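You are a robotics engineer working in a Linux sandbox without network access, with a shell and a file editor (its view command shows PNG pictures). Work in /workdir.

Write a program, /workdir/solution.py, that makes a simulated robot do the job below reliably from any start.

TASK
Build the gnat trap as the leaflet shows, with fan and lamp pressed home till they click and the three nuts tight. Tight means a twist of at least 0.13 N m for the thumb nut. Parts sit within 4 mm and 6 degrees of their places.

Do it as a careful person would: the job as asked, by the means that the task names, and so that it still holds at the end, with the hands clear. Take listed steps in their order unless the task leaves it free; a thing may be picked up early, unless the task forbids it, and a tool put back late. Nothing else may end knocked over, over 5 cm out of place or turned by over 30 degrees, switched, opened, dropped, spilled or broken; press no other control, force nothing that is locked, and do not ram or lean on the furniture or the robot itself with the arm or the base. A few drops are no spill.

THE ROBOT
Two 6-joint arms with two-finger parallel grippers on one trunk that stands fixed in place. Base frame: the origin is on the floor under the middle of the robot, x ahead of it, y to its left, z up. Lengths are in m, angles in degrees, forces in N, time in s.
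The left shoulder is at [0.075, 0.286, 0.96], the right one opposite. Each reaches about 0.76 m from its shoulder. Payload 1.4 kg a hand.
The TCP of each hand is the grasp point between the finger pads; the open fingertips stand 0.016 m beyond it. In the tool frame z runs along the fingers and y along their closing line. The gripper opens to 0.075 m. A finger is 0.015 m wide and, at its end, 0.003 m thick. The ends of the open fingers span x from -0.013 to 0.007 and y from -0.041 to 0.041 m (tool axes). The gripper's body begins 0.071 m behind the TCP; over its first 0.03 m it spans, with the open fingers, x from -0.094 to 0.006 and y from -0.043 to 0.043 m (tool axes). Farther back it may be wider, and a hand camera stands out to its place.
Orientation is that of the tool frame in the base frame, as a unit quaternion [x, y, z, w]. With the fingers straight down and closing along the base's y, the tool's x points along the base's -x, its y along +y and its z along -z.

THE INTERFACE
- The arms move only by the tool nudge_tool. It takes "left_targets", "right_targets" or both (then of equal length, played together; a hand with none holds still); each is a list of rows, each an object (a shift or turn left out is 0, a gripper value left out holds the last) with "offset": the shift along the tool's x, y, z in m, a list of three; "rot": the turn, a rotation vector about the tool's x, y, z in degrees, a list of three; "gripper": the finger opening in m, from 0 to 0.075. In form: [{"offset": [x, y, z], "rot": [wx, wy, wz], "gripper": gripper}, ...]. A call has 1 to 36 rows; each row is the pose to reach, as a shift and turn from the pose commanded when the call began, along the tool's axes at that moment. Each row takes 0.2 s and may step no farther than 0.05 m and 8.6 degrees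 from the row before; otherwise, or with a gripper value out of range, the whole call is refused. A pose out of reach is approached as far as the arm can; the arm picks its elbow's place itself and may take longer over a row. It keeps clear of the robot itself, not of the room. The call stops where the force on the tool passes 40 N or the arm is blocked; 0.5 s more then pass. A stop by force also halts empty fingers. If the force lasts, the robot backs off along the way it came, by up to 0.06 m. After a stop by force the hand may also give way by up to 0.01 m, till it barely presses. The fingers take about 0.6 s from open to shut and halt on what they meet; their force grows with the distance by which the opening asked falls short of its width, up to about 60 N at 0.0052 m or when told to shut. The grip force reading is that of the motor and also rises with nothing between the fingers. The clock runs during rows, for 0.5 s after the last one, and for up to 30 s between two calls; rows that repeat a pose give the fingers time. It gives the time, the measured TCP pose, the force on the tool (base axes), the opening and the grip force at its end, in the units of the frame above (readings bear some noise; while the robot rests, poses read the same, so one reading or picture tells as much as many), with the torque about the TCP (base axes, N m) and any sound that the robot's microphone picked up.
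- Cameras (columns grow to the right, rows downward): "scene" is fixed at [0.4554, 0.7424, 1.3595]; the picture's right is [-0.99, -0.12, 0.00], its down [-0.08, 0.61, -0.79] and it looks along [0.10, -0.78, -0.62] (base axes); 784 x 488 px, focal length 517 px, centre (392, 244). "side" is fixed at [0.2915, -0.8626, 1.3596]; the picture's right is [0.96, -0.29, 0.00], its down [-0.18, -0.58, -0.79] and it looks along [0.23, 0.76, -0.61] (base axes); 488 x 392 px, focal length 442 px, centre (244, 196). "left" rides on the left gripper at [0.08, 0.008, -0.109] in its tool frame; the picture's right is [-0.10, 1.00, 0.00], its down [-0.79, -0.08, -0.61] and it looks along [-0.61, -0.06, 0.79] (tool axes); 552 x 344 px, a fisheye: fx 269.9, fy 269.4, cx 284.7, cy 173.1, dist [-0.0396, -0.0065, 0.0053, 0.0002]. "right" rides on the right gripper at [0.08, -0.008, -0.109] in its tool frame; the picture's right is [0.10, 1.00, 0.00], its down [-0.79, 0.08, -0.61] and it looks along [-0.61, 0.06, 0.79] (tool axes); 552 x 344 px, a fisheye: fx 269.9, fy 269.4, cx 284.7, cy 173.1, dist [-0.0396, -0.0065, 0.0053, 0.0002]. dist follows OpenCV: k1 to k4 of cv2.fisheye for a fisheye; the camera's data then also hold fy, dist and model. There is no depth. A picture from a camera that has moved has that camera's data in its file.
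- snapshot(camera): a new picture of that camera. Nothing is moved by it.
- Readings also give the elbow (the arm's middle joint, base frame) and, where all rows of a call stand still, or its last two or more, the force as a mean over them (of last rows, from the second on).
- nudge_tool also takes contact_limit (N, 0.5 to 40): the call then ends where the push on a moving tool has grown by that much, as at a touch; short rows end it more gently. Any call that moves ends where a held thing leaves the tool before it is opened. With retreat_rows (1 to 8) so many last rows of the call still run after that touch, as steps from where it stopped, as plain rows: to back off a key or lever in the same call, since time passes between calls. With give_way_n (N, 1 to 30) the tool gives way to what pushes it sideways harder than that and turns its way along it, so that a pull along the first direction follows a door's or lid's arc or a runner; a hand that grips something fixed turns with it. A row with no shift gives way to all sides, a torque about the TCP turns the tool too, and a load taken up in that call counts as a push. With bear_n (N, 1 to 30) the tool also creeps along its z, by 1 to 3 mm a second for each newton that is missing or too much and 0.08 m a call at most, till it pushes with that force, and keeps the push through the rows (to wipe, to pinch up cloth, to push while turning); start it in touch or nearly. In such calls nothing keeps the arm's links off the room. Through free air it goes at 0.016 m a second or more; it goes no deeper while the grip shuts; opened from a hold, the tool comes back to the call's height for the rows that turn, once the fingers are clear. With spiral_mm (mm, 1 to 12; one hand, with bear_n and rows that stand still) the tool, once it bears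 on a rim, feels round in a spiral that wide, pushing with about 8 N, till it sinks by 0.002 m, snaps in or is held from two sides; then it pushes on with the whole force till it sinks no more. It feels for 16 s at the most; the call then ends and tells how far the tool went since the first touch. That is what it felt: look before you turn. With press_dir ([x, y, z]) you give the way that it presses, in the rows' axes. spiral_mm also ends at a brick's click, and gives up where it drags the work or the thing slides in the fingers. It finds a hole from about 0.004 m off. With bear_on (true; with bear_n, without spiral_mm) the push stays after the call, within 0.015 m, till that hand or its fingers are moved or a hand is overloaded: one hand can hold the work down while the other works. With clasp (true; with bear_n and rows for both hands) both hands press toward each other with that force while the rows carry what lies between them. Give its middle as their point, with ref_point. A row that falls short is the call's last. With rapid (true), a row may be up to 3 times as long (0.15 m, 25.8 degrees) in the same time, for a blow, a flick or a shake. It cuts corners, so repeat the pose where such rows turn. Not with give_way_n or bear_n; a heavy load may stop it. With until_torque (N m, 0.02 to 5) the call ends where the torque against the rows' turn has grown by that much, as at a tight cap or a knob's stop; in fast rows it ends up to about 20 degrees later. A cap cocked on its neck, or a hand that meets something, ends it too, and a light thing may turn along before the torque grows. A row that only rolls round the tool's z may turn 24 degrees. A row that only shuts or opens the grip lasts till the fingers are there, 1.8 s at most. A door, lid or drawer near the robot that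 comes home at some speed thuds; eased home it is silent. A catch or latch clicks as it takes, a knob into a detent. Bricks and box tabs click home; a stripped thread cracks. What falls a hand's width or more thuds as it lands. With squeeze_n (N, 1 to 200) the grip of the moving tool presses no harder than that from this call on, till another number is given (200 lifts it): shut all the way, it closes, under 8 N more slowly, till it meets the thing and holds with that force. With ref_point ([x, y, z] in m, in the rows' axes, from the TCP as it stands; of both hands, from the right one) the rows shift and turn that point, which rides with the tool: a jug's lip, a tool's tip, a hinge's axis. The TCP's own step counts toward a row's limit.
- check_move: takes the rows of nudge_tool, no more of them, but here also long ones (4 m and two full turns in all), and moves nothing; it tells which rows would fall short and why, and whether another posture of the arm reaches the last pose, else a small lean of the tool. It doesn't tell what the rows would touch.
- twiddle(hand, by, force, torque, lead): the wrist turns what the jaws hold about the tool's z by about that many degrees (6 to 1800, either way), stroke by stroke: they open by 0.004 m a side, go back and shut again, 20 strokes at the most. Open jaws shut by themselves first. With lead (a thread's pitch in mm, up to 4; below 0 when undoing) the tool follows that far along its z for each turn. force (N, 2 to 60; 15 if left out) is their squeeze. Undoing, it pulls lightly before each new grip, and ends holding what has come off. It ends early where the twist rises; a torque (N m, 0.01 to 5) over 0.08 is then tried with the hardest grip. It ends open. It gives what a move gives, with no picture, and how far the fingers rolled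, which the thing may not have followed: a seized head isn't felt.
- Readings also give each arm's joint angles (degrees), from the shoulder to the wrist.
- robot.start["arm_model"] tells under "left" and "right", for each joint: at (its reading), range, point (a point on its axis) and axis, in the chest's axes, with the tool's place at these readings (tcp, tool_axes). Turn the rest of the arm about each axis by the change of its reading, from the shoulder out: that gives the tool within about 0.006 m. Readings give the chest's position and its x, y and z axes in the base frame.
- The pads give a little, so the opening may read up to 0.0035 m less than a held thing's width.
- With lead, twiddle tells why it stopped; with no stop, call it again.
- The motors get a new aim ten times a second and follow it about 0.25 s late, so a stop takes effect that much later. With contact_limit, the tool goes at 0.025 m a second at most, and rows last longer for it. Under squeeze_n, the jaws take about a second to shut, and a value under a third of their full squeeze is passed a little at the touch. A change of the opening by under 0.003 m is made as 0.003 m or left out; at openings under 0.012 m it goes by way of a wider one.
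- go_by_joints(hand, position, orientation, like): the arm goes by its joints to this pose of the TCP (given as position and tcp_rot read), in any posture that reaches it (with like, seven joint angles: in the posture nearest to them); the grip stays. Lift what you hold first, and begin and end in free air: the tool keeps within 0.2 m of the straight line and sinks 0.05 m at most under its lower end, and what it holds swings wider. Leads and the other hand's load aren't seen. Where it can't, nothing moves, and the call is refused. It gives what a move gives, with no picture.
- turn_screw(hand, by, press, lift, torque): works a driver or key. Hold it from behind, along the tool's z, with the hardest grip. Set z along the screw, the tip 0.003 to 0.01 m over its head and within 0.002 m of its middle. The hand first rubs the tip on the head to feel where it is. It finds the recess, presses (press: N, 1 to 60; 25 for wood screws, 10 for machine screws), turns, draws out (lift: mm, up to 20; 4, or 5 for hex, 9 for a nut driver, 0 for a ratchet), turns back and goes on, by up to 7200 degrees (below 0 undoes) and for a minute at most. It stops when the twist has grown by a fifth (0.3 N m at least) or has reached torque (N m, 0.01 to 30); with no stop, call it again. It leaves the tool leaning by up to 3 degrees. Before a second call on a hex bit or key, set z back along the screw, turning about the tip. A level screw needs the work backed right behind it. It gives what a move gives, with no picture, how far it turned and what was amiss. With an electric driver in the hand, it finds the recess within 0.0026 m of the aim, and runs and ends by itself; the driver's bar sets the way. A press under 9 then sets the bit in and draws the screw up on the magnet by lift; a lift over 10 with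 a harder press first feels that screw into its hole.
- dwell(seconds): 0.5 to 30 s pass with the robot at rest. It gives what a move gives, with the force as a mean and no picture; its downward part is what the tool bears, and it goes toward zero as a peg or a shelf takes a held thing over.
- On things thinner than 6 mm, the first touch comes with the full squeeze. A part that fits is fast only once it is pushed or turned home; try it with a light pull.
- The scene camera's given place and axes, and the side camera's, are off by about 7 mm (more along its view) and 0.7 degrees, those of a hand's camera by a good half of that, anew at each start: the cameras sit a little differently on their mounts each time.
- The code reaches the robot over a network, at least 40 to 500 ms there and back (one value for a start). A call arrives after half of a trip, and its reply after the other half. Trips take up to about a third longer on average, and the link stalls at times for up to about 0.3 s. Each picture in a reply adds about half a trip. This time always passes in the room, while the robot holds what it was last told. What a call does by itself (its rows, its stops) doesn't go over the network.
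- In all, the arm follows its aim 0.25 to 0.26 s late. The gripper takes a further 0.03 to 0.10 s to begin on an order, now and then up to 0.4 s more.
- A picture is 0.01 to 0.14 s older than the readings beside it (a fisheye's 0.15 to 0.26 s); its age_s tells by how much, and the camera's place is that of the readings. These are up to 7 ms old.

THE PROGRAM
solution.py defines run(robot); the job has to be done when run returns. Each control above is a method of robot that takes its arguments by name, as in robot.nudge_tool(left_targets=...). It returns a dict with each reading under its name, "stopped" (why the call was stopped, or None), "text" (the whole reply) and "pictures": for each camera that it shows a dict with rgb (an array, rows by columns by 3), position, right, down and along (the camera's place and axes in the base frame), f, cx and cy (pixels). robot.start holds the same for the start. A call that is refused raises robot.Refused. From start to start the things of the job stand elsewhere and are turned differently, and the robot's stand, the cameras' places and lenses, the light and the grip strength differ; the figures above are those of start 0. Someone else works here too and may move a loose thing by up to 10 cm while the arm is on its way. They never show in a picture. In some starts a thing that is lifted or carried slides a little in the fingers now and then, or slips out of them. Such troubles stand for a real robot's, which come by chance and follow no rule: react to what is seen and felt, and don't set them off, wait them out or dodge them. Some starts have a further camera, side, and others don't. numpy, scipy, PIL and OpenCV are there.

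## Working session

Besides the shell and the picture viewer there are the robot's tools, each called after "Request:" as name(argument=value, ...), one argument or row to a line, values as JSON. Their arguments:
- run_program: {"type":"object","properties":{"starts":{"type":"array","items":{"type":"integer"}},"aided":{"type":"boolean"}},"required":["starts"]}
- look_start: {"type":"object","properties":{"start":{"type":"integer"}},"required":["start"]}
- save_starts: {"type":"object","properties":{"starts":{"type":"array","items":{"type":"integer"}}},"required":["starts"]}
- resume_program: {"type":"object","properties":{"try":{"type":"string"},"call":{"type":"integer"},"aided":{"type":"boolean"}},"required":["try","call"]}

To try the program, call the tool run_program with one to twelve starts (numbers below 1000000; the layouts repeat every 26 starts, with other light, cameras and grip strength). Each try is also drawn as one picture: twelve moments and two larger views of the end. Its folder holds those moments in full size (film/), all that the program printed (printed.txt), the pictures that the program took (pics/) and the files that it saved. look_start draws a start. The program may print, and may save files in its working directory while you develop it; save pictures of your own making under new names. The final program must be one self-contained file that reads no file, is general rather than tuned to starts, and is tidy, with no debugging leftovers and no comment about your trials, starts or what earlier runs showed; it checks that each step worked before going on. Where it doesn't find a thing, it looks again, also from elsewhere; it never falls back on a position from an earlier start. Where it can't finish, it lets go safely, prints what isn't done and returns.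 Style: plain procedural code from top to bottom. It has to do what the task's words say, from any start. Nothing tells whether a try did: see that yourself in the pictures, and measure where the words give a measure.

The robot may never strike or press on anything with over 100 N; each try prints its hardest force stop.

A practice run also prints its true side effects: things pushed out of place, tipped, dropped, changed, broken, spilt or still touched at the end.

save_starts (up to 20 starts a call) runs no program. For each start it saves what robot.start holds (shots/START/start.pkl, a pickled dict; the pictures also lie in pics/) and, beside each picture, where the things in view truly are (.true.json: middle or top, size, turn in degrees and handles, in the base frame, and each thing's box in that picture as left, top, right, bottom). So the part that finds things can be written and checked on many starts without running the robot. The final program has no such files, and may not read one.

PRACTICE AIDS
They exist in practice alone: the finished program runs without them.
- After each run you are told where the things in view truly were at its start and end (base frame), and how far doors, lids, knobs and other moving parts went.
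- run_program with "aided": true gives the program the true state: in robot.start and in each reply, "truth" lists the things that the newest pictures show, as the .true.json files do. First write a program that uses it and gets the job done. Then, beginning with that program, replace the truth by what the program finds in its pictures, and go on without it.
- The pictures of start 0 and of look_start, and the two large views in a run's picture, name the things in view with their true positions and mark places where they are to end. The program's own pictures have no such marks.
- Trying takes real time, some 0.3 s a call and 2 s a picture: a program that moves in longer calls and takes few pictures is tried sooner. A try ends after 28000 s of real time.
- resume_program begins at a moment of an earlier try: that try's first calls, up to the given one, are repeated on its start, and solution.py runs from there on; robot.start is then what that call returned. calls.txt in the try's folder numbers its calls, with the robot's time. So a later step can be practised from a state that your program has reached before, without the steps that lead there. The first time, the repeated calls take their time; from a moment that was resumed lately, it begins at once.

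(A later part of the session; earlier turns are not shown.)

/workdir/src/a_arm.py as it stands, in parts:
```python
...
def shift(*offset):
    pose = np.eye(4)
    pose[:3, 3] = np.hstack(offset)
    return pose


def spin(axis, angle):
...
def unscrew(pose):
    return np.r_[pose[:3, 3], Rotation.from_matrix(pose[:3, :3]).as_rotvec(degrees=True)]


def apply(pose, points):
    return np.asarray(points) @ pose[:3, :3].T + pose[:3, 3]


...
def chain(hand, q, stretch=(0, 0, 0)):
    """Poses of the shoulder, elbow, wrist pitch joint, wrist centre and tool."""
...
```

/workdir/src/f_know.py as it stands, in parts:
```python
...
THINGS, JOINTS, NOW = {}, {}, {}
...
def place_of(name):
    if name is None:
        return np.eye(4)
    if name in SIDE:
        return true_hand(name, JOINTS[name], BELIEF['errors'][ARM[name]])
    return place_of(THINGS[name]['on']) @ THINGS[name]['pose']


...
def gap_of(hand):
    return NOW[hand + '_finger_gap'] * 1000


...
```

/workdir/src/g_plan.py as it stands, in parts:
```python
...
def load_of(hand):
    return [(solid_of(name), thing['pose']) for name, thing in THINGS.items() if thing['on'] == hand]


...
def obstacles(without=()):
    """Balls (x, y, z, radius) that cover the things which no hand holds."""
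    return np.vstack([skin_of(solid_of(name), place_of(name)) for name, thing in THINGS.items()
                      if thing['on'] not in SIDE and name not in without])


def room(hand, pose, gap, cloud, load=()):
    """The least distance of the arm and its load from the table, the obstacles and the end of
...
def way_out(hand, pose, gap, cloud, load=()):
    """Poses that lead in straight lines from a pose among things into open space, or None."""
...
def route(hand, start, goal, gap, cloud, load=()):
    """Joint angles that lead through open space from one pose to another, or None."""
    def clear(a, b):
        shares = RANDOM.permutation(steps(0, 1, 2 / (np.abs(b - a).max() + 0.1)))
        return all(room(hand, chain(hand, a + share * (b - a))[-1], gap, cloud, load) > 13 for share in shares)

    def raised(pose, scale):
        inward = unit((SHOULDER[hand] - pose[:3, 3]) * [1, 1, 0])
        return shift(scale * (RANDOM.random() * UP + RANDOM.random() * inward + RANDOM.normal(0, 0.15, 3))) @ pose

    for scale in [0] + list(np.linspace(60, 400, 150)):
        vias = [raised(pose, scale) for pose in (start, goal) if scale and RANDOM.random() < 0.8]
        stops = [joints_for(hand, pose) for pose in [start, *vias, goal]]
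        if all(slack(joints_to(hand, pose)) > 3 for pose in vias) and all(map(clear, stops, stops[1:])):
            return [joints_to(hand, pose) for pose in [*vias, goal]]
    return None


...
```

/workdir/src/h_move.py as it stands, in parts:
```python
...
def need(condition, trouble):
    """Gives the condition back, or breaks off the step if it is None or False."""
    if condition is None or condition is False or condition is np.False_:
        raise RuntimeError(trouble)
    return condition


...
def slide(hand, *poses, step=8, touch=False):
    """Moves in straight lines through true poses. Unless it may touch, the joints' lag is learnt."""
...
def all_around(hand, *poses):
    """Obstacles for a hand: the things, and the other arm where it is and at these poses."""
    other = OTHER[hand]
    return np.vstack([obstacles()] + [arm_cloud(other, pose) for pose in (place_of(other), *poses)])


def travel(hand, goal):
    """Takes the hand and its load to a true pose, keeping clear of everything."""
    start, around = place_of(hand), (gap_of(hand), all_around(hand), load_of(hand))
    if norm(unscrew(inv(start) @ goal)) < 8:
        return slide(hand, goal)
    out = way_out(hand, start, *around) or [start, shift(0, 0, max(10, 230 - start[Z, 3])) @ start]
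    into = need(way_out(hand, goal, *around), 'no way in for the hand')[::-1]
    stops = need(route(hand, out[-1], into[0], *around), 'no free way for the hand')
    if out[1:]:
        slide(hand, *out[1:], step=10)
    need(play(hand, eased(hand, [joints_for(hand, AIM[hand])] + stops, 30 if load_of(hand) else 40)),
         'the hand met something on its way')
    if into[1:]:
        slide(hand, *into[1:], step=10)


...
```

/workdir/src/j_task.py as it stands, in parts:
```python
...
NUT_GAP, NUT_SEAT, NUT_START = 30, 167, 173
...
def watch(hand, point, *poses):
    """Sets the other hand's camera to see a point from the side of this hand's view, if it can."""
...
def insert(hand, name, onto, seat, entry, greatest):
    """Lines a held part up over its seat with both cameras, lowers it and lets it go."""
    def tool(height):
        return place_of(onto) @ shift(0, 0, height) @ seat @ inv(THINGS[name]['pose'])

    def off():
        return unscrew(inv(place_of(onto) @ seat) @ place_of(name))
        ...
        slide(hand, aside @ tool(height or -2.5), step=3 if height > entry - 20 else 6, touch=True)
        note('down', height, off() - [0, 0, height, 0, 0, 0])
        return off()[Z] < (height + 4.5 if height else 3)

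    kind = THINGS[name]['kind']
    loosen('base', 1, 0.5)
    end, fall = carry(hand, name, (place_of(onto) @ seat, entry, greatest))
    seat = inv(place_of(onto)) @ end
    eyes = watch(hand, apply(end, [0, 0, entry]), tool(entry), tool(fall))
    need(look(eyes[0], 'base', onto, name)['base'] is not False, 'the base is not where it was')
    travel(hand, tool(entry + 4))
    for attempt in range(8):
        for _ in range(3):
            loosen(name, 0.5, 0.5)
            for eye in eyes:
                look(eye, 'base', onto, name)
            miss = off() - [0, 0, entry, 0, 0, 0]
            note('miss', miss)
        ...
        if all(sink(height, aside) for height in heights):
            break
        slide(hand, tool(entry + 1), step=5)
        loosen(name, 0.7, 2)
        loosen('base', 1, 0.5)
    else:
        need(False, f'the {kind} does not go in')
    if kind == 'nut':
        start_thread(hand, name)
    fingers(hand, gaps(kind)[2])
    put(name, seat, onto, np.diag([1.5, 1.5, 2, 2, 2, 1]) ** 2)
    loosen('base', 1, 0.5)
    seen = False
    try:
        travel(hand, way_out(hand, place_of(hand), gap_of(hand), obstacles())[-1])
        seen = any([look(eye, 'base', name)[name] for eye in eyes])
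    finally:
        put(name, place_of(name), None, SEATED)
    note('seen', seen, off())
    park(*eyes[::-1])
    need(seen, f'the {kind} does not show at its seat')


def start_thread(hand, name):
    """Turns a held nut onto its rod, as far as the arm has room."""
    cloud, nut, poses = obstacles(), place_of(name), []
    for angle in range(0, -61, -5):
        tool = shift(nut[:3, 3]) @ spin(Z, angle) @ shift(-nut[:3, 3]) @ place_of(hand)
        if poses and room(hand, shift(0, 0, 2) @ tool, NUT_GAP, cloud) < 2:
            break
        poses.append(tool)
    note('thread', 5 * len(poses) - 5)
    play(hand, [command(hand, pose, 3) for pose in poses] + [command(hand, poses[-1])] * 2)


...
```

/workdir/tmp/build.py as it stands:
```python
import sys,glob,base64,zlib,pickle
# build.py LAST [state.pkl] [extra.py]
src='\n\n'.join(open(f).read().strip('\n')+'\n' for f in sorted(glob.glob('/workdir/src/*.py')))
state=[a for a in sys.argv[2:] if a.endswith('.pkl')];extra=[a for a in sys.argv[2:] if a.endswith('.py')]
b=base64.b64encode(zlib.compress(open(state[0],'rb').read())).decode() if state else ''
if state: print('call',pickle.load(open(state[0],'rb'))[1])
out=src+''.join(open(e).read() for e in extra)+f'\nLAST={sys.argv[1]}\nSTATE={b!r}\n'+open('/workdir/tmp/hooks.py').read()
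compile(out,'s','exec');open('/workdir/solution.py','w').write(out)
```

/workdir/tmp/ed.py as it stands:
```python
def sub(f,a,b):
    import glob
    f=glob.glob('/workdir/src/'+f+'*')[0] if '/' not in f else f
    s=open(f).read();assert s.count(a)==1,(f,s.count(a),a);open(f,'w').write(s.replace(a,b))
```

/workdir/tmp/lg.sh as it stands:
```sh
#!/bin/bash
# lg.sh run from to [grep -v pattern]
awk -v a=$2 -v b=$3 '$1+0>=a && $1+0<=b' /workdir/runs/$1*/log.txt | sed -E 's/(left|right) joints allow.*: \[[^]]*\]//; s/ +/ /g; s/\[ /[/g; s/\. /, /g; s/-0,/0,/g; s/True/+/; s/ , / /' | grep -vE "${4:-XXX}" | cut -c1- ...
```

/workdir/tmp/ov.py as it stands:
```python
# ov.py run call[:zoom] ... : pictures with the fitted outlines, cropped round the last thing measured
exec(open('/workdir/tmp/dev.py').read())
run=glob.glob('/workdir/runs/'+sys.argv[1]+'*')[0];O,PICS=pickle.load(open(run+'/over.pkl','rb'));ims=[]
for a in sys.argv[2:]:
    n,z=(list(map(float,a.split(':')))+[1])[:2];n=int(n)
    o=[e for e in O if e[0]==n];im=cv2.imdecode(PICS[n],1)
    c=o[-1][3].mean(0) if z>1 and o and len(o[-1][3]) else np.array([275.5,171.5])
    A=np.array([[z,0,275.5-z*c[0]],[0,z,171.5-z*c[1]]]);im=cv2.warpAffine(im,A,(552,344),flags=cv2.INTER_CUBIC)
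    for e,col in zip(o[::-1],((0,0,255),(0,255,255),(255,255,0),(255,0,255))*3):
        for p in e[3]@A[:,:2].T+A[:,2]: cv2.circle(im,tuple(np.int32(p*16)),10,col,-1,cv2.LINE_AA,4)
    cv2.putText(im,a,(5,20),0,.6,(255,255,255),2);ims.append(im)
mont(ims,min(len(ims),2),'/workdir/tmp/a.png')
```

```bash
cd /workdir && cat > tmp/e1.py <<'EOF'
exec(open('/workdir/tmp/ed.py').read())
sub('h_', '''def travel(hand, goal):
    """Takes the hand and its load to a true pose, keeping clear of everything."""
    start, around = place_of(hand), (gap_of(hand), all_around(hand), load_of(hand))
    if norm(unscrew(inv(start) @ goal)) < 8:
        return slide(hand, goal)
    out = way_out(hand, start, *around) or [start, shift(0, 0, max(10, 230 - start[Z, 3])) @ start]
    into = need(way_out(hand, goal, *around), 'no way in for the hand')[::-1]
    stops = need(route(hand, out[-1], into[0], *around), 'no free way for the hand')
    if out[1:]:
        slide(hand, *out[1:], step=10)
''', '''def back_out(hand):
    """Takes the hand and its load out from among the things; straight up if no way is clear."""
    start = place_of(hand)
    way = (way_out(hand, start, gap_of(hand), all_around(hand), load_of(hand))
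           or [start, shift(0, 0, max(10, 230 - start[Z, 3])) @ start])
    if way[1:]:
        slide(hand, *way[1:], step=10)


def travel(hand, goal):
    """Takes the hand and its load to a true pose, keeping clear of everything."""
    if norm(unscrew(inv(place_of(hand)) @ goal)) < 8:
        return slide(hand, goal)
    around = gap_of(hand), all_around(hand), load_of(hand)
    into = need(way_out(hand, goal, *around), 'no way in for the hand')[::-1]
    back_out(hand)
    stops = need(route(hand, place_of(hand), into[0], *around), 'no free way for the hand')
''')
sub('g_', '''        return all(room(hand, chain(hand, a + share * (b - a))[-1], gap, cloud, load) > 13 for share in shares)
''', '''        return all(room(hand, chain(hand, a + share * (b - a))[-1], gap, cloud, load) > least for share in shares)
''')
sub('g_', '''    for scale in [0] + list(np.linspace(60, 400, 150)):
''', '''    least = min(13, room(hand, start, gap, cloud, load) - 1)
    for scale in [0] + list(np.linspace(60, 400, 150)):
''')
sub('j_', '''    def tool(height):
        return place_of(onto) @ shift(0, 0, height) @ seat @ inv(THINGS[name]['pose'])

    def off():''', '''    def tool(height, turn=0):
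        return place_of(onto) @ shift(0, 0, height) @ seat @ spin(Z, turn) @ inv(THINGS[name]['pose'])

    def off():''')
sub('j_', '''    eyes = watch(hand, apply(end, [0, 0, entry]), tool(entry), tool(fall))
''', '''    turns = range(0, -61, -5) if kind == 'nut' else [0]
    eyes = watch(hand, apply(end, [0, 0, entry]), tool(entry), *[tool(fall, turn) for turn in turns])
''')
sub('j_', '''        start_thread(hand, name)
''', '''        start_thread(hand, [tool(-2.5, turn) for turn in turns])
''')
sub('j_', '''        travel(hand, way_out(hand, place_of(hand), gap_of(hand), obstacles())[-1])
''', '''        back_out(hand)
''')
sub('j_', '''def start_thread(hand, name):
    """Turns a held nut onto its rod, as far as the arm has room."""
    cloud, nut, poses = obstacles(), place_of(name), []
    for angle in range(0, -61, -5):
        tool = shift(nut[:3, 3]) @ spin(Z, angle) @ shift(-nut[:3, 3]) @ place_of(hand)
        if poses and room(hand, shift(0, 0, 2) @ tool, NUT_GAP, cloud) < 2:
            break
        poses.append(tool)
''', '''def start_thread(hand, poses):
    """Turns a held nut onto its rod through these poses, as far as the arm has room."""
    cloud = all_around(hand)
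    poses = poses[:1] + list(itertools.takewhile(
        lambda pose: room(hand, shift(0, 0, 2) @ pose, NUT_GAP, cloud) > 2, poses[1:]))
''')
EOF
python3 tmp/e1.py && python3 tmp/build.py 99
```

```text
(no output)
```

Request:
run_program(
  starts=[26,28,29,30],
)

```text
start 26: the program ran to its end; ended at 219 s after 81 calls; force stops 1, the hardest at 40 N; side effects: none; picture: runs/023_start26/film.png
truly, at the start (base frame, m): gnat trap base middle [0.59, -0.06, 0.807], turned -90.0 degrees; catch cup middle [0.46, 0.103, 0.74], turned 2.0 degrees; scent lure middle [0.392, 0.234, 0.732], turned -13.0 degrees; fan duct middle [0.708, 0.113, 0.737], turned 91.0 degrees; lamp grid middle [0.548, 0.333, 0.732], turned -15.0 degrees; rain roof middle [0.649, -0.264, 0.736], turned -104.0 degrees; short spacer middle [0.495, -0.413, 0.742], turned 0.0 degrees; long spacer middle [0.475, -0.193, 0.774], turned -85.0 degrees; short spacer middle [0.579, -0.531, 0.742], turned -17.0 degrees; long spacer middle [0.48, -0.243, 0.774], turned -85.0 degrees; short spacer middle [0.483, -0.49, 0.742], turned 88.0 degrees; long spacer middle [0.484, -0.293, 0.774], turned -85.0 degrees; fan rotor middle [0.546, 0.203, 0.73], turned 84.0 degrees; violet lamp middle [0.388, -0.017, 0.731], turned -166.0 degrees; thumb nut middle [0.426, -0.111, 0.726], turned -22.0 degrees; thumb nut middle [0.66, -0.452, 0.726], turned 13.0 degrees
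truly, at the end (base frame, m): gnat trap base middle [0.605, -0.064, 0.807], turned -98.0 degrees; catch cup middle [0.409, 0.151, 0.74], turned -17.0 degrees; scent lure middle [0.392, 0.234, 0.732], turned -13.0 degrees; fan duct middle [0.708, 0.113, 0.737], turned 91.0 degrees; lamp grid middle [0.548, 0.333, 0.732], turned -15.0 degrees; rain roof middle [0.649, -0.264, 0.736], turned -104.0 degrees; short spacer middle [0.495, -0.413, 0.742], turned 0.0 degrees; long spacer middle [0.475, -0.193, 0.774], turned -85.0 degrees; short spacer middle [0.579, -0.531, 0.742], turned -17.0 degrees; long spacer middle [0.48, -0.243, 0.774], turned -85.0 degrees; short spacer middle [0.483, -0.49, 0.742], turned 88.0 degrees; long spacer middle [0.484, -0.293, 0.774], turned -85.0 degrees; fan rotor middle [0.546, 0.203, 0.73], turned 84.0 degrees; violet lamp middle [0.388, -0.017, 0.731], turned -166.0 degrees; thumb nut middle [0.426, -0.111, 0.726], turned -22.0 degrees; thumb nut middle [0.66, -0.452, 0.726], turned 13.0 degrees
Trouble with the cup: the hand met something.
Trouble with the cup: 0.0751 is not a number from 0 to 0.075.
Trouble with the cup: 0.0751 is not a number from 0 to 0.075.
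Trouble with the cup: 0.0751 is not a number from 0 to 0.075.
Trouble with the cup: 0.0751 is not a number from 0 to 0.075.
Trouble with the cup: 0.0751 is not a number from 0 to 0.075.
Not done: the cup, the lure, a short spacer, a short spacer, a short spacer, the duct, the fan, the fan's click, the grid, the lamp, the lamp's click, a long spacer, a long spacer, a long spacer, the roof, a nut, a nut's tightening, a nut, a nut's tightening, a nut, a nut's tightening

start 28: the program ran to its end; ended at 600 s after 273 calls; force stops 0; side effects: none; picture: runs/023_start28/film.png
truly, at the start (base frame, m): gnat trap base middle [0.572, -0.115, 0.807], turned 179.0 degrees; catch cup middle [0.353, 0.052, 0.74], turned 108.0 degrees; scent lure middle [0.401, 0.177, 0.732], turned 25.0 degrees; fan duct middle [0.535, 0.064, 0.737], turned 89.0 degrees; lamp grid middle [0.671, 0.251, 0.732], turned -30.0 degrees; rain roof middle [0.591, -0.341, 0.736], turned 109.0 degrees; short spacer middle [0.309, -0.233, 0.742], turned -143.0 degrees; long spacer middle [0.382, -0.302, 0.774], turned -90.0 degrees; short spacer middle [0.346, -0.239, 0.742], turned -90.0 degrees; long spacer middle [0.382, -0.352, 0.774], turned -90.0 degrees; short spacer middle [0.3, -0.499, 0.742], turned -139.0 degrees; long spacer middle [0.382, -0.402, 0.774], turned -90.0 degrees; fan rotor middle [0.508, 0.255, 0.73], turned 146.0 degrees; violet lamp middle [0.289, -0.144, 0.731], turned -98.0 degrees; thumb nut middle [0.447, -0.453, 0.726], turned 172.0 degrees; thumb nut middle [0.387, -0.46, 0.726], turned -86.0 degrees
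truly, at the end (base frame, m): gnat trap base middle [0.573, -0.114, 0.807], turned 179.0 degrees; catch cup middle [0.574, -0.114, 0.764], turned 96.0 degrees; scent lure middle [0.574, -0.114, 0.76], turned -10.0 degrees; fan duct middle [0.535, 0.064, 0.737], turned 89.0 degrees; lamp grid middle [0.671, 0.251, 0.732], turned -30.0 degrees; rain roof middle [0.591, -0.341, 0.736], turned 109.0 degrees; short spacer middle [0.518, -0.082, 0.766], turned -160.0 degrees; long spacer middle [0.382, -0.302, 0.774], turned -90.0 degrees; short spacer middle [0.572, -0.178, 0.766], turned -121.0 degrees; long spacer middle [0.382, -0.352, 0.774], turned -90.0 degrees; short spacer middle [0.629, -0.083, 0.766], turned -46.0 degrees; long spacer middle [0.382, -0.402, 0.774], turned -90.0 degrees; fan rotor middle [0.508, 0.255, 0.73], turned 146.0 degrees; violet lamp middle [0.289, -0.144, 0.731], turned -98.0 degrees; thumb nut middle [0.447, -0.453, 0.726], turned 172.0 degrees; thumb nut middle [0.387, -0.46, 0.726], turned -86.0 degrees
Trouble with a short spacer: the short does not show at its seat.
Trouble with a short spacer: 0.0751 is not a number from 0 to 0.075.
Trouble with a short spacer: 0.0751 is not a number from 0 to 0.075.
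Trouble with a short spacer: 0.0751 is not a number from 0 to 0.075.
Trouble with a short spacer: 0.0751 is not a number from 0 to 0.075.
Trouble with a short spacer: 0.0751 is not a number from 0 to 0.075.
Not done: a short spacer, the duct, the fan, the fan's click, the grid, the lamp, the lamp's click, a long spacer, a long spacer, a long spacer, the roof, a nut, a nut's tightening, a nut, a nut's tightening, a nut, a nut's tightening

start 29: the program ran to its end; ended at 2243 s after 1037 calls; force stops 1, the hardest at 40 N; side effects: gt lamp block was pushed out of place; picture: runs/023_start29/film.png
truly, at the start (base frame, m): gnat trap base middle [0.58, -0.214, 0.807], turned -95.0 degrees; catch cup middle [0.411, 0.151, 0.74], turned 50.0 degrees; scent lure middle [0.466, -0.054, 0.732], turned 179.0 degrees; fan duct middle [0.584, 0.08, 0.737], turned -106.0 degrees; lamp grid middle [0.679, 0.254, 0.732], turned -89.0 degrees; rain roof middle [0.569, -0.578, 0.736], turned 146.0 degrees; short spacer middle [0.557, -0.417, 0.742], turned 100.0 degrees; long spacer middle [0.429, -0.244, 0.774], turned -84.0 degrees; short spacer middle [0.524, -0.06, 0.742], turned 129.0 degrees; long spacer middle [0.434, -0.293, 0.774], turned -84.0 degrees; short spacer middle [0.384, -0.179, 0.742], turned -41.0 degrees; long spacer middle [0.439, -0.343, 0.774], turned -84.0 degrees; fan rotor middle [0.364, 0.284, 0.73], turned -56.0 degrees; violet lamp middle [0.311, 0.054, 0.731], turned -174.0 degrees; thumb nut middle [0.356, -0.462, 0.726], turned 49.0 degrees; thumb nut middle [0.291, -0.43, 0.726], turned -76.0 degrees
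truly, at the end (base frame, m): gnat trap base middle [0.537, -0.141, 0.807], turned -163.0 degrees; catch cup middle [0.536, -0.14, 0.764], turned -118.0 degrees; fan duct middle [0.541, -0.157, 0.805], turned -163.0 degrees; lamp grid middle [0.537, -0.141, 0.828], turned 110.0 degrees; rain roof middle [0.537, -0.142, 0.899], turned 77.0 degrees; short spacer middle [0.555, -0.202, 0.766], turned 26.0 degrees; long spacer middle [0.474, -0.127, 0.838], turned -25.0 degrees; short spacer middle [0.58, -0.094, 0.766], turned 49.0 degrees; long spacer middle [0.555, -0.202, 0.838], turned -139.0 degrees; short spacer middle [0.474, -0.126, 0.766], turned 124.0 degrees; long spacer middle [0.58, -0.095, 0.838], turned -128.0 degrees; fan rotor middle [0.535, -0.142, 0.809], turned 173.0 degrees; thumb nut middle [0.356, -0.462, 0.726], turned 49.0 degrees; thumb nut middle [0.293, -0.434, 0.726], turned -90.0 degrees; thumb nut middle [0.415, -0.503, 0.726], turned -166.0 degrees; spacer peg board middle [0.306, -0.113, 0.732], turned -70.0 degrees
Trouble with the lamp: the lamp does not go in.
Trouble with the lamp: the grip does not suit the place.
Trouble with the lamp's click: the lamp did not click.
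Trouble with a nut: the fingers missed the nut.
Trouble with a nut: the fingers missed the nut.
Trouble with a nut: the fingers missed the nut.
Trouble with a nut: the hand met something.
Trouble with a nut: the hand met something.
Trouble with a nut: the hand met something.
Not done: a nut, a nut's tightening, a nut, a nut's tightening, a nut, a nut's tightening

start 30: the program ran to its end; ended at 1865 s after 792 calls; force stops 1, the hardest at 40 N; side effects: none; picture: runs/023_start30/film.png
truly, at the start (base frame, m): gnat trap base middle [0.54, -0.01, 0.807], turned -90.0 degrees; catch cup middle [0.36, 0.161, 0.74], turned -80.0 degrees; scent lure middle [0.423, -0.091, 0.732], turned 71.0 degrees; fan duct middle [0.667, 0.179, 0.737], turned 36.0 degrees; lamp grid middle [0.558, 0.412, 0.732], turned 160.0 degrees; rain roof middle [0.648, -0.283, 0.736], turned -177.0 degrees; short spacer middle [0.566, -0.152, 0.742], turned -52.0 degrees; long spacer middle [0.474, -0.155, 0.774], turned -84.0 degrees; short spacer middle [0.393, -0.35, 0.742], turned -144.0 degrees; long spacer middle [0.48, -0.205, 0.774], turned -84.0 degrees; short spacer middle [0.448, -0.439, 0.742], turned 122.0 degrees; long spacer middle [0.485, -0.254, 0.774], turned -84.0 degrees; fan rotor middle [0.386, 0.326, 0.73], turned -44.0 degrees; violet lamp middle [0.331, 0.013, 0.731], turned -160.0 degrees; thumb nut middle [0.578, -0.469, 0.726], turned 163.0 degrees; thumb nut middle [0.474, -0.358, 0.726], turned -27.0 degrees
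truly, at the end (base frame, m): gnat trap base middle [0.538, -0.015, 0.807], turned -88.0 degrees; catch cup middle [0.538, -0.014, 0.764], turned -90.0 degrees; scent lure middle [0.538, -0.014, 0.76], turned 47.0 degrees; fan duct middle [0.528, -0.002, 0.805], turned 32.0 degrees; lamp grid middle [0.558, 0.412, 0.732], turned 160.0 degrees; rain roof middle [0.648, -0.283, 0.736], turned -177.0 degrees; short spacer middle [0.508, -0.072, 0.766], turned 180.0 degrees; long spacer middle [0.474, -0.155, 0.774], turned -84.0 degrees; short spacer middle [0.504, 0.039, 0.766], turned -115.0 degrees; long spacer middle [0.48, -0.205, 0.774], turned -84.0 degrees; short spacer middle [0.602, -0.013, 0.766], turned 142.0 degrees; long spacer middle [0.485, -0.254, 0.774], turned -84.0 degrees; fan rotor middle [0.531, -0.014, 0.818], turned -85.0 degrees; violet lamp middle [0.331, 0.013, 0.731], turned -160.0 degrees; thumb nut middle [0.578, -0.469, 0.726], turned 163.0 degrees; thumb nut middle [0.474, -0.358, 0.726], turned -27.0 degrees
Trouble with the duct: a part slipped out of the fingers.
Trouble with the duct: the hand met something.
Trouble with the fan: the rotor does not go in.
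Trouble with the fan: the rotor does not go in.
Trouble with the fan: no rotor is in sight.
Trouble with the fan: no rotor is in sight.
Trouble with the fan: no rotor is in sight.
Trouble with the fan: no rotor is in sight.
Not done: the fan, the fan's click, the grid, the lamp, the lamp's click, a long spacer, a long spacer, a long spacer, the roof, a nut, a nut's tightening, a nut, a nut's tightening, a nut, a nut's tightening
```

```bash
cd /workdir && W=230 tmp/lg.sh 023_start26 38 90 | grep -v find
```

```text
 38 r 13 t90 z260.4 F [0.4 -0.8 0.7] T-0.03 gap75.1/0 
 40 r 19 t96 z280.8 F [-0.5 -0.1 -1.4] T0.01 gap75.1/0 
 40 survey missing []
 40 == step 0 the cup real 121 cpu 28
 40 plan cup left 60 1.6
 41 l 2 t128 z279.2 F [-1, -0.8 -0.9] T0.01 gap17.3/0 
 42 l 32 t135 z94.4 F [0.6 0.4 0.7] T0.03 gap17.3/0 
 43 see l cup + 0.88 211 [-1.6 -1.2 0.4 0, 0, 0, ] chi 0
 44 l 28 t142 z100.5 F [-1.8 0.3 0.7] T0.01 gap17.3/0 
 45 see l cup + 0.60 182 [1.1 1.8 1.1 0, -0.3 0, ] chi 2
 46 l 7 t146 z53.3 F [-0.8 0.2 -0.9] T0.00 gap17.3/0 
 47 see l cup + 0.79 107 [0.4 3.3 0.2 0.2 0, 0, ] chi 9
 48 l 2 t148 z53.2 F [0.4 -0.8 0.2] T0.01 gap17.3/0 
 49 l 2 t150 z53.4 F [-0.2 0.3 1.3] T-0.03 gap4.6/31 30 
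 50 l 2 t151 z57.4 F [-0.1 0, -1.7] T-0.01 gap4.6/31 
 51 see l cup + 0.76 91 [2.1 -0.7 1, 0.2 0.7 0, ] chi 2
 52 l 4 t154 z79.4 F [1.5 -0.6 -2.3] T0.00 gap4.6/32 
 53 l 36 t163 z310.8 F [6, -4.8 1.5] T-0.01 gap3.2/29 
 54 l 4 t165 z255.3 F [0, -1.5 -0.6] T0.03 gap3.2/30 
 55 see l cup + 0.69 91 [3.3 -2.3 -0.8 -1.1 -4, 0, ] chi 6
 55 see l base + 0.75 71 [-0.7 1.7 -0.4 0, 0.1 0.7] chi 1
 56 r 2 t167 z280.9 F [-0.4 -0.3 0.1] T-0.01 gap75.1/0 
 57 r 17 t172 z196.1 F [-1.3 0.8 0, ] T-0.02 gap75.1/0 
 58 see r base + 0.73 456 [0.2 -1.2 0.7 0.1 0, -0.1] chi 1
 58 see r cup + 0.47 32 [0.2 0.4 -1, 0, 0.4 0, ] chi 2 0.82 28 [6.3 -1.5 2.5 6.7 -4.1 0, ] chi 3
 59 l 2 t174 z263.5 F [1.4 -0.5 -1.5] T-0.01 gap3.2/29 
 60 l 3 t176 z261.5 F [-3.7 1.6 -1.2] T0.04 gap3.2/29 
 61 l 18 t180 z156.0 F [0.2 -0.3 2, ] T0.15 gap3.2/30 stops so far: 1, the hardest at 40 N stopped in row 17 (left hand): the force on the tool passed its limit at 40 N (the readings are from after the stop); the commanded pose is
 61 TROUBLE the hand met something 1028
 62 l 2 t181 z155.2 F [-2.2 2.1 1.6] T0.08 gap3.2/29 stops so far: 1, the hardest at 40 N
 63 l 11 t188 z244.2 F [0.4 0, -1, ] T0.02 gap3.2/29 stops so far: 1, the hardest at 40 N
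 64 l 33 t196 z77.7 F [-1, 0.4 1.2] T0.04 gap3.2/30 stops so far: 1, the hardest at 40 N
 65 see l cup + 0.57 174 [-1.3 1.1 -3.7 -7.1 -3.7 0, ] chi 9
 65 see l lure + 0.60 87 [-2.5 0.1 -1.4 0.1 0.2 0, ] chi 2
 66 l 2 t198 z86.1 F [0.1 -0.9 -3.4] T0.05 gap3.2/29 stops so far: 1, the hardest at 40 N
 67 l 2 t200 z77.0 F [-1.3 1, 1.5] T-0.02 gap3.2/29 stops so far: 1, the hardest at 40 N
 68 l 2 t201 z70.7 F [-0.3 1.1 0.9] T-0.02 gap3.2/29 stops so far: 1, the hardest at 40 N
 69 l 8 t204 z57.9 F [-1.7 1.7 2.4] T-0.03 gap3.2/29 stops so far: 1, the hardest at 40 N
 70 l 2 t205 z56.8 F [-0.8 -0.4 1.8] T-0.01 gap13.2/0 stops so far: 1, the hardest at 40 N
 71 see l cup + 0.62 195 [0, -1.3 1.3 -0.1 -0.1 0, ] chi 2
 72 l 6 t208 z103.8 F [-0.1 -0.9 -1.8] T0.02 gap13.2/0 stops so far: 1, the hardest at 40 N
 73 l 20 t213 z286.2 F [0, 0.3 -0.6] T0.00 gap13.2/0 stops so far: 1, the hardest at 40 N
 73 TROUBLE 0.0751 is not a number from 0 to 0.075 67
 73 TROUBLE 0.0751 is not a number from 0 to 0.075 67
 73 TROUBLE 0.0751 is not a number from 0 to 0.075 67
 73 TROUBLE 0.0751 is not a number from 0 to 0.075 67
 73 TROUBLE 0.0751 is not a number from 0 to 0.075 67
 74 l 2 t218 z286.1 F [0.7 -0.4 0, ] T-0.02 gap75.1/0 stops so far: 1, the hardest at 40 N
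 75 r 2 t219 z196.2 F [0.4 0.6 0, ] T-0.02 gap75.1/0 stops so far: 1, the hardest at 40 N
 75 == end real 299 cpu 66
```

View /workdir/runs/023_start26/film.png

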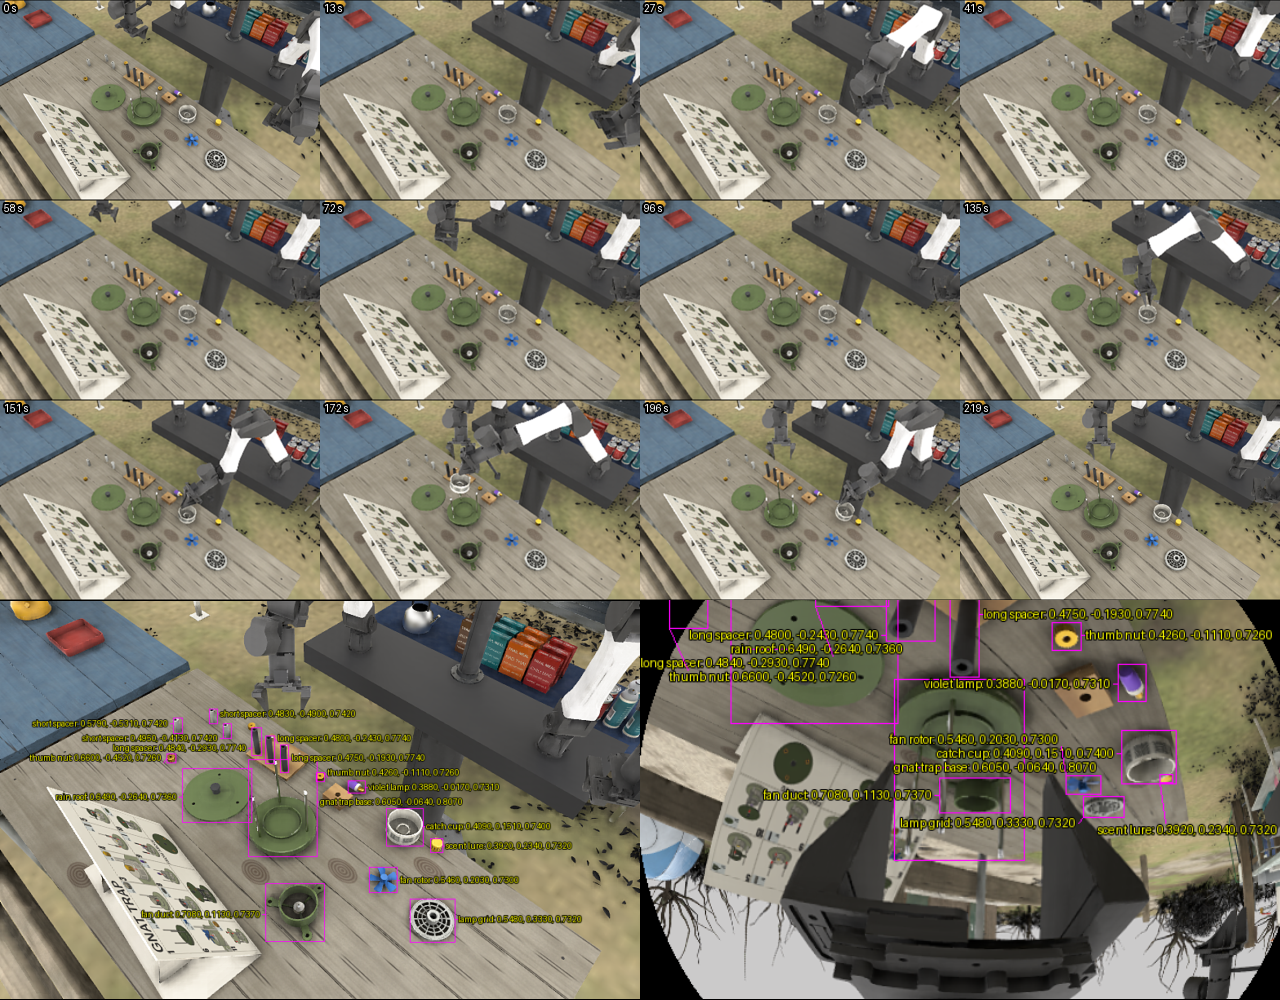

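```bash
cd /workdir && python3 tmp/ov.py 023_start26 47 51 55 58 58:3 65 && cat tmp/dev.py | head -30; sed -n 55,66p runs/023_start26/calls.txt | cut -c1-300
```

```text
import pickle,cv2,numpy as np,sys,glob,time
np.set_printoptions(precision=2,suppress=True,linewidth=200)
def mont(ims,cols,out='tmp/a.png'):
    H=max(i.shape[0] for i in ims);W=max(i.shape[1] for i in ims)
    ims=[cv2.copyMakeBorder(i,0,H-i.shape[0],0,W-i.shape[1],cv2.BORDER_CONSTANT) for i in ims]
    while len(ims)%cols: ims.append(ims[0]*0)
    cv2.imwrite(out,np.vstack([np.hstack(ims[i:i+cols]) for i in range(0,len(ims),cols)]))
def survey_log(s):
    return pickle.load(open(sorted(glob.glob(f'runs/009_start{s}/log.pkl')+glob.glob(f'runs/010_start{s}/log.pkl'))[0],'rb'))
def load(*parts):
    import __main__
    for p in parts: exec(compile(open(f'src/{p}.py').read(),f'src/{p}.py','exec'),__main__.__dict__)
def raw_views(L):
    import __main__ as m
    V=[]
    for e in L:
        h=e['h'];P=m.shift(np.multiply(e['read'][h+'_position'],1000)-[0,0,720]);P[:3,:3]=m.Rotation.from_quat(e['read'][h+'_tcp_rot']).as_matrix()
        V.append(dict(e['pic'],hand=h,q=m.joints_for(h,P),gap=e['read'][h+'_finger_gap']*1000))
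    return V
NAMES={'gnat trap base':'base','catch cup':'cup','scent lure':'lure','fan duct':'duct','lamp grid':'grid','rain roof':'roof','short spacer':'short','long spacer':'long','fan rotor':'rotor','violet lamp':'lamp','thumb nut':'nut'}
def cal_views(s):
    V,x,C,truth=pickle.load(open(f'tmp/cal{s}.pkl','rb'))
    for v in V:
        e=x[:31] if v['hand']=='left' else x[31:]
        v['own']=hand_bodies(v['pose']@inv(CAMERA[v['hand']]@screw(e[MOUNT])),v['gap'])[:3]; prepare(v,2)
    for h in SIDE:
        t=table_tone([v for v in V if v['hand']==h])
        for v in V:
            if v['hand']==h: paint(v,t)
    return V,x,C,truth
55 165.2 s snapshot
56 167.2 s nudge_tool
57 171.6 s nudge_tool
58 172.1 s snapshot
59 173.9 s nudge_tool
60 175.5 s nudge_tool
61 179.8 s nudge_tool
62 181.1 s nudge_tool
63 188.2 s nudge_tool
64 196.0 s nudge_tool
65 196.5 s snapshot
66 198.2 s nudge_tool
```

View /workdir/tmp/a.png

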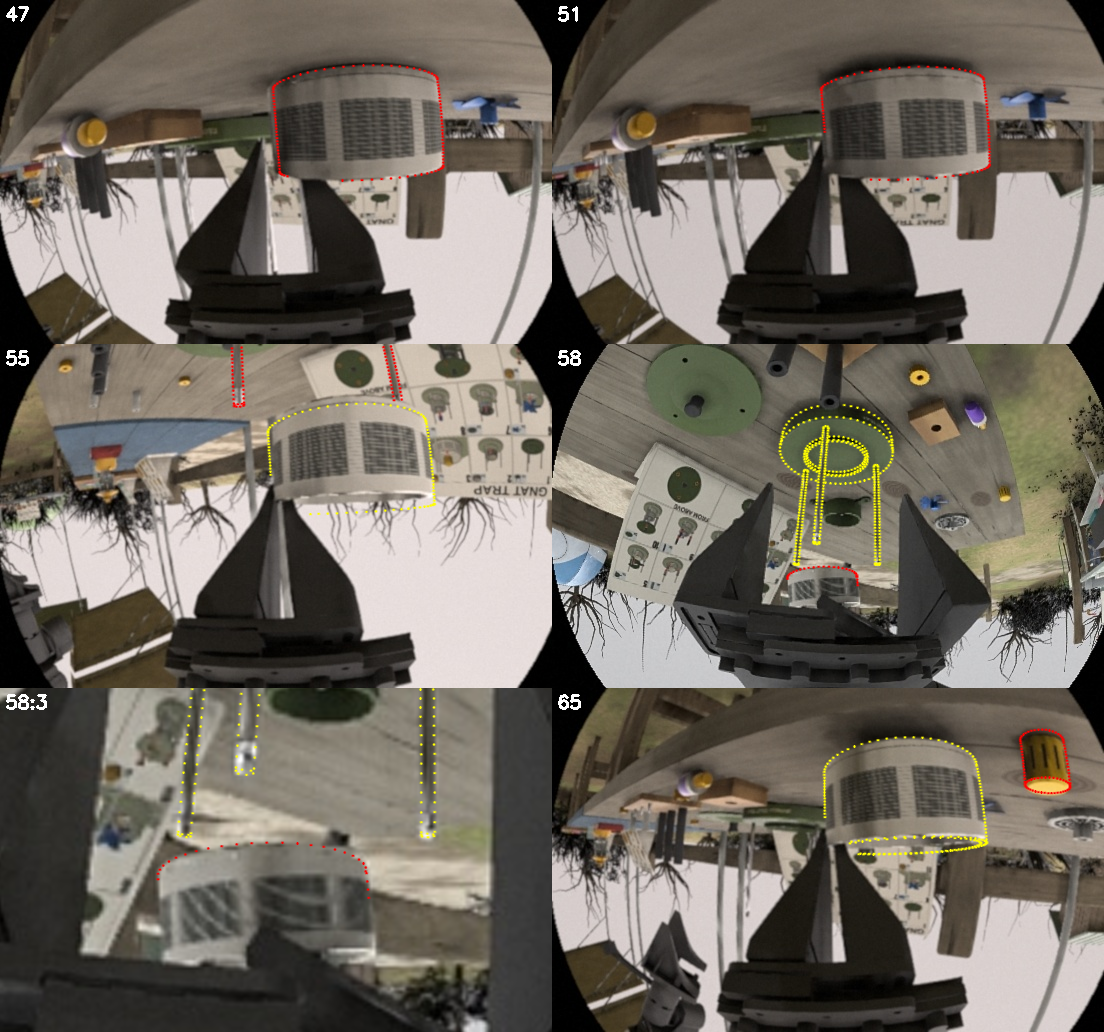

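```bash
cd /workdir && sed -i 's/s\/True\/+\/;/s\/True\/+\/; s\/stops so far: [0-9]+, the hardest at [0-9]+ N\/\/;/' tmp/lg.sh; grep -nE "TROUBLE|== step|plan|survey" runs/023_start30/log.txt | cut -d: -f2- | cut -c1-150; grep -E "TROUBLE|== step|plan|survey" runs/023_start29/log.txt | cut -c1-150
```

```text
  40 survey missing []
  40 == step 0 the cup real 98 cpu 22
  40 plan cup right 60 1.6
  72 == step 1 the lure real 265 cpu 62
  72 plan lure right 25 1.1
 104 == step 2 a short spacer real 344 cpu 70
 104 plan short 18 right 60 1.5
 142 == step 3 a short spacer real 495 cpu 110
 142 plan short 17 right 60 1.2
 176 == step 4 a short spacer real 642 cpu 150
 176 plan short 19 right 15 1.7
 214 == step 5 the duct real 776 cpu 183
 214 plan duct left 58 1.8
 227 TROUBLE a part slipped out of the fingers 987
 272 survey missing []
 272 == step 5 the duct real 913 cpu 226
 272 plan duct left 58 2.0
 281 TROUBLE the hand met something 1028
 325 survey missing []
 325 == step 5 the duct real 1055 cpu 267
 325 plan duct left 58 1.9
 364 == step 6 the fan real 1146 cpu 276
 364 plan rotor left 30 1.7
 460 TROUBLE the rotor does not go in 1430
 513 survey missing []
 513 == step 6 the fan real 1593 cpu 311
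 513 plan rotor left 30 1.7
 612 TROUBLE the rotor does not go in 1430
 659 survey missing ['rotor']
 659 == step 6 the fan real 2049 cpu 362
 659 TROUBLE no rotor is in sight 1477
 702 survey missing ['rotor']
 702 == step 6 the fan real 2187 cpu 399
 702 TROUBLE no rotor is in sight 1477
 745 survey missing ['rotor']
 745 == step 6 the fan real 2313 cpu 424
 745 TROUBLE no rotor is in sight 1477
 788 survey missing ['rotor']
 788 == step 6 the fan real 2445 cpu 460
 788 TROUBLE no rotor is in sight 1477
  40 survey missing []
  40 == step 0 the cup real 103 cpu 22
  40 plan cup right 60 2.0
  72 == step 1 the lure real 261 cpu 60
  72 plan lure right 25 0.8
 104 == step 2 a short spacer real 328 cpu 66
 104 plan short 19 right 60 1.5
 141 == step 3 a short spacer real 495 cpu 127
 141 plan short 18 left 60 1.0
 188 == step 4 a short spacer real 659 cpu 176
 188 plan short 17 right 15 1.1
 229 == step 5 the duct real 792 cpu 207
 229 plan duct right 35 2.0
 268 == step 6 the fan real 893 cpu 227
 268 plan rotor right 45 2.2
 305 == step 7 the fan's click real 967 cpu 232
 305 plan press rotor right 20 1.1
 324 == step 8 the grid real 1010 cpu 233
 324 plan relay grid left [487.1 -94.5   0. ] 3
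 344 plan grid right 25 1.2
 380 == step 9 the lamp real 1141 cpu 259
 380 plan lamp left 80 1.6
 481 TROUBLE the lamp does not go in 1430
 535 survey missing []
 535 == step 9 the lamp real 1439 cpu 290
 535 plan lamp left 100 2.1
 549 TROUBLE the grip does not suit the place 1365
 600 survey missing []
 600 == step 9 the lamp real 1575 cpu 312
 600 plan lamp left 80 1.5
 637 == step 10 the lamp's click real 1654 cpu 316
 637 plan press lamp right 20 1.1
 660 TROUBLE the lamp did not click 1531
 702 survey missing []
 702 == step 10 the lamp's click real 1818 cpu 336
 702 plan press lamp right 20 1.1
 720 == step 11 a long spacer real 1873 cpu 337
 720 plan long 8 right 40 0.6
 753 == step 12 a long spacer real 1983 cpu 348
 753 plan long 9 right 25 0.4
 792 == step 13 a long spacer real 2105 cpu 356
 792 plan long 10 right 25 0.4
 831 == step 14 the roof real 2224 cpu 362
 831 plan roof right 25 0.8
 864 == step 15 a nut real 2318 cpu 366
 864 plan nut 7 right 35 2.0
 873 TROUBLE the fingers missed the nut 1351
 917 survey missing []
 917 == step 15 a nut real 2454 cpu 405
 917 plan nut 5 right 35 1.9
 927 TROUBLE the fingers missed the nut 1351
 971 survey missing []
 971 == step 15 a nut real 2612 cpu 440
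 971 plan nut 5 right 35 1.7
 980 TROUBLE the fingers missed the nut 1351
1024 survey missing []
1024 == step 15 a nut real 2746 cpu 459
1024 plan nut 4 right 35 1.7
1029 TROUBLE the hand met something 1028
1031 TROUBLE the hand met something 1028
1033 TROUBLE the hand met something 1028
```

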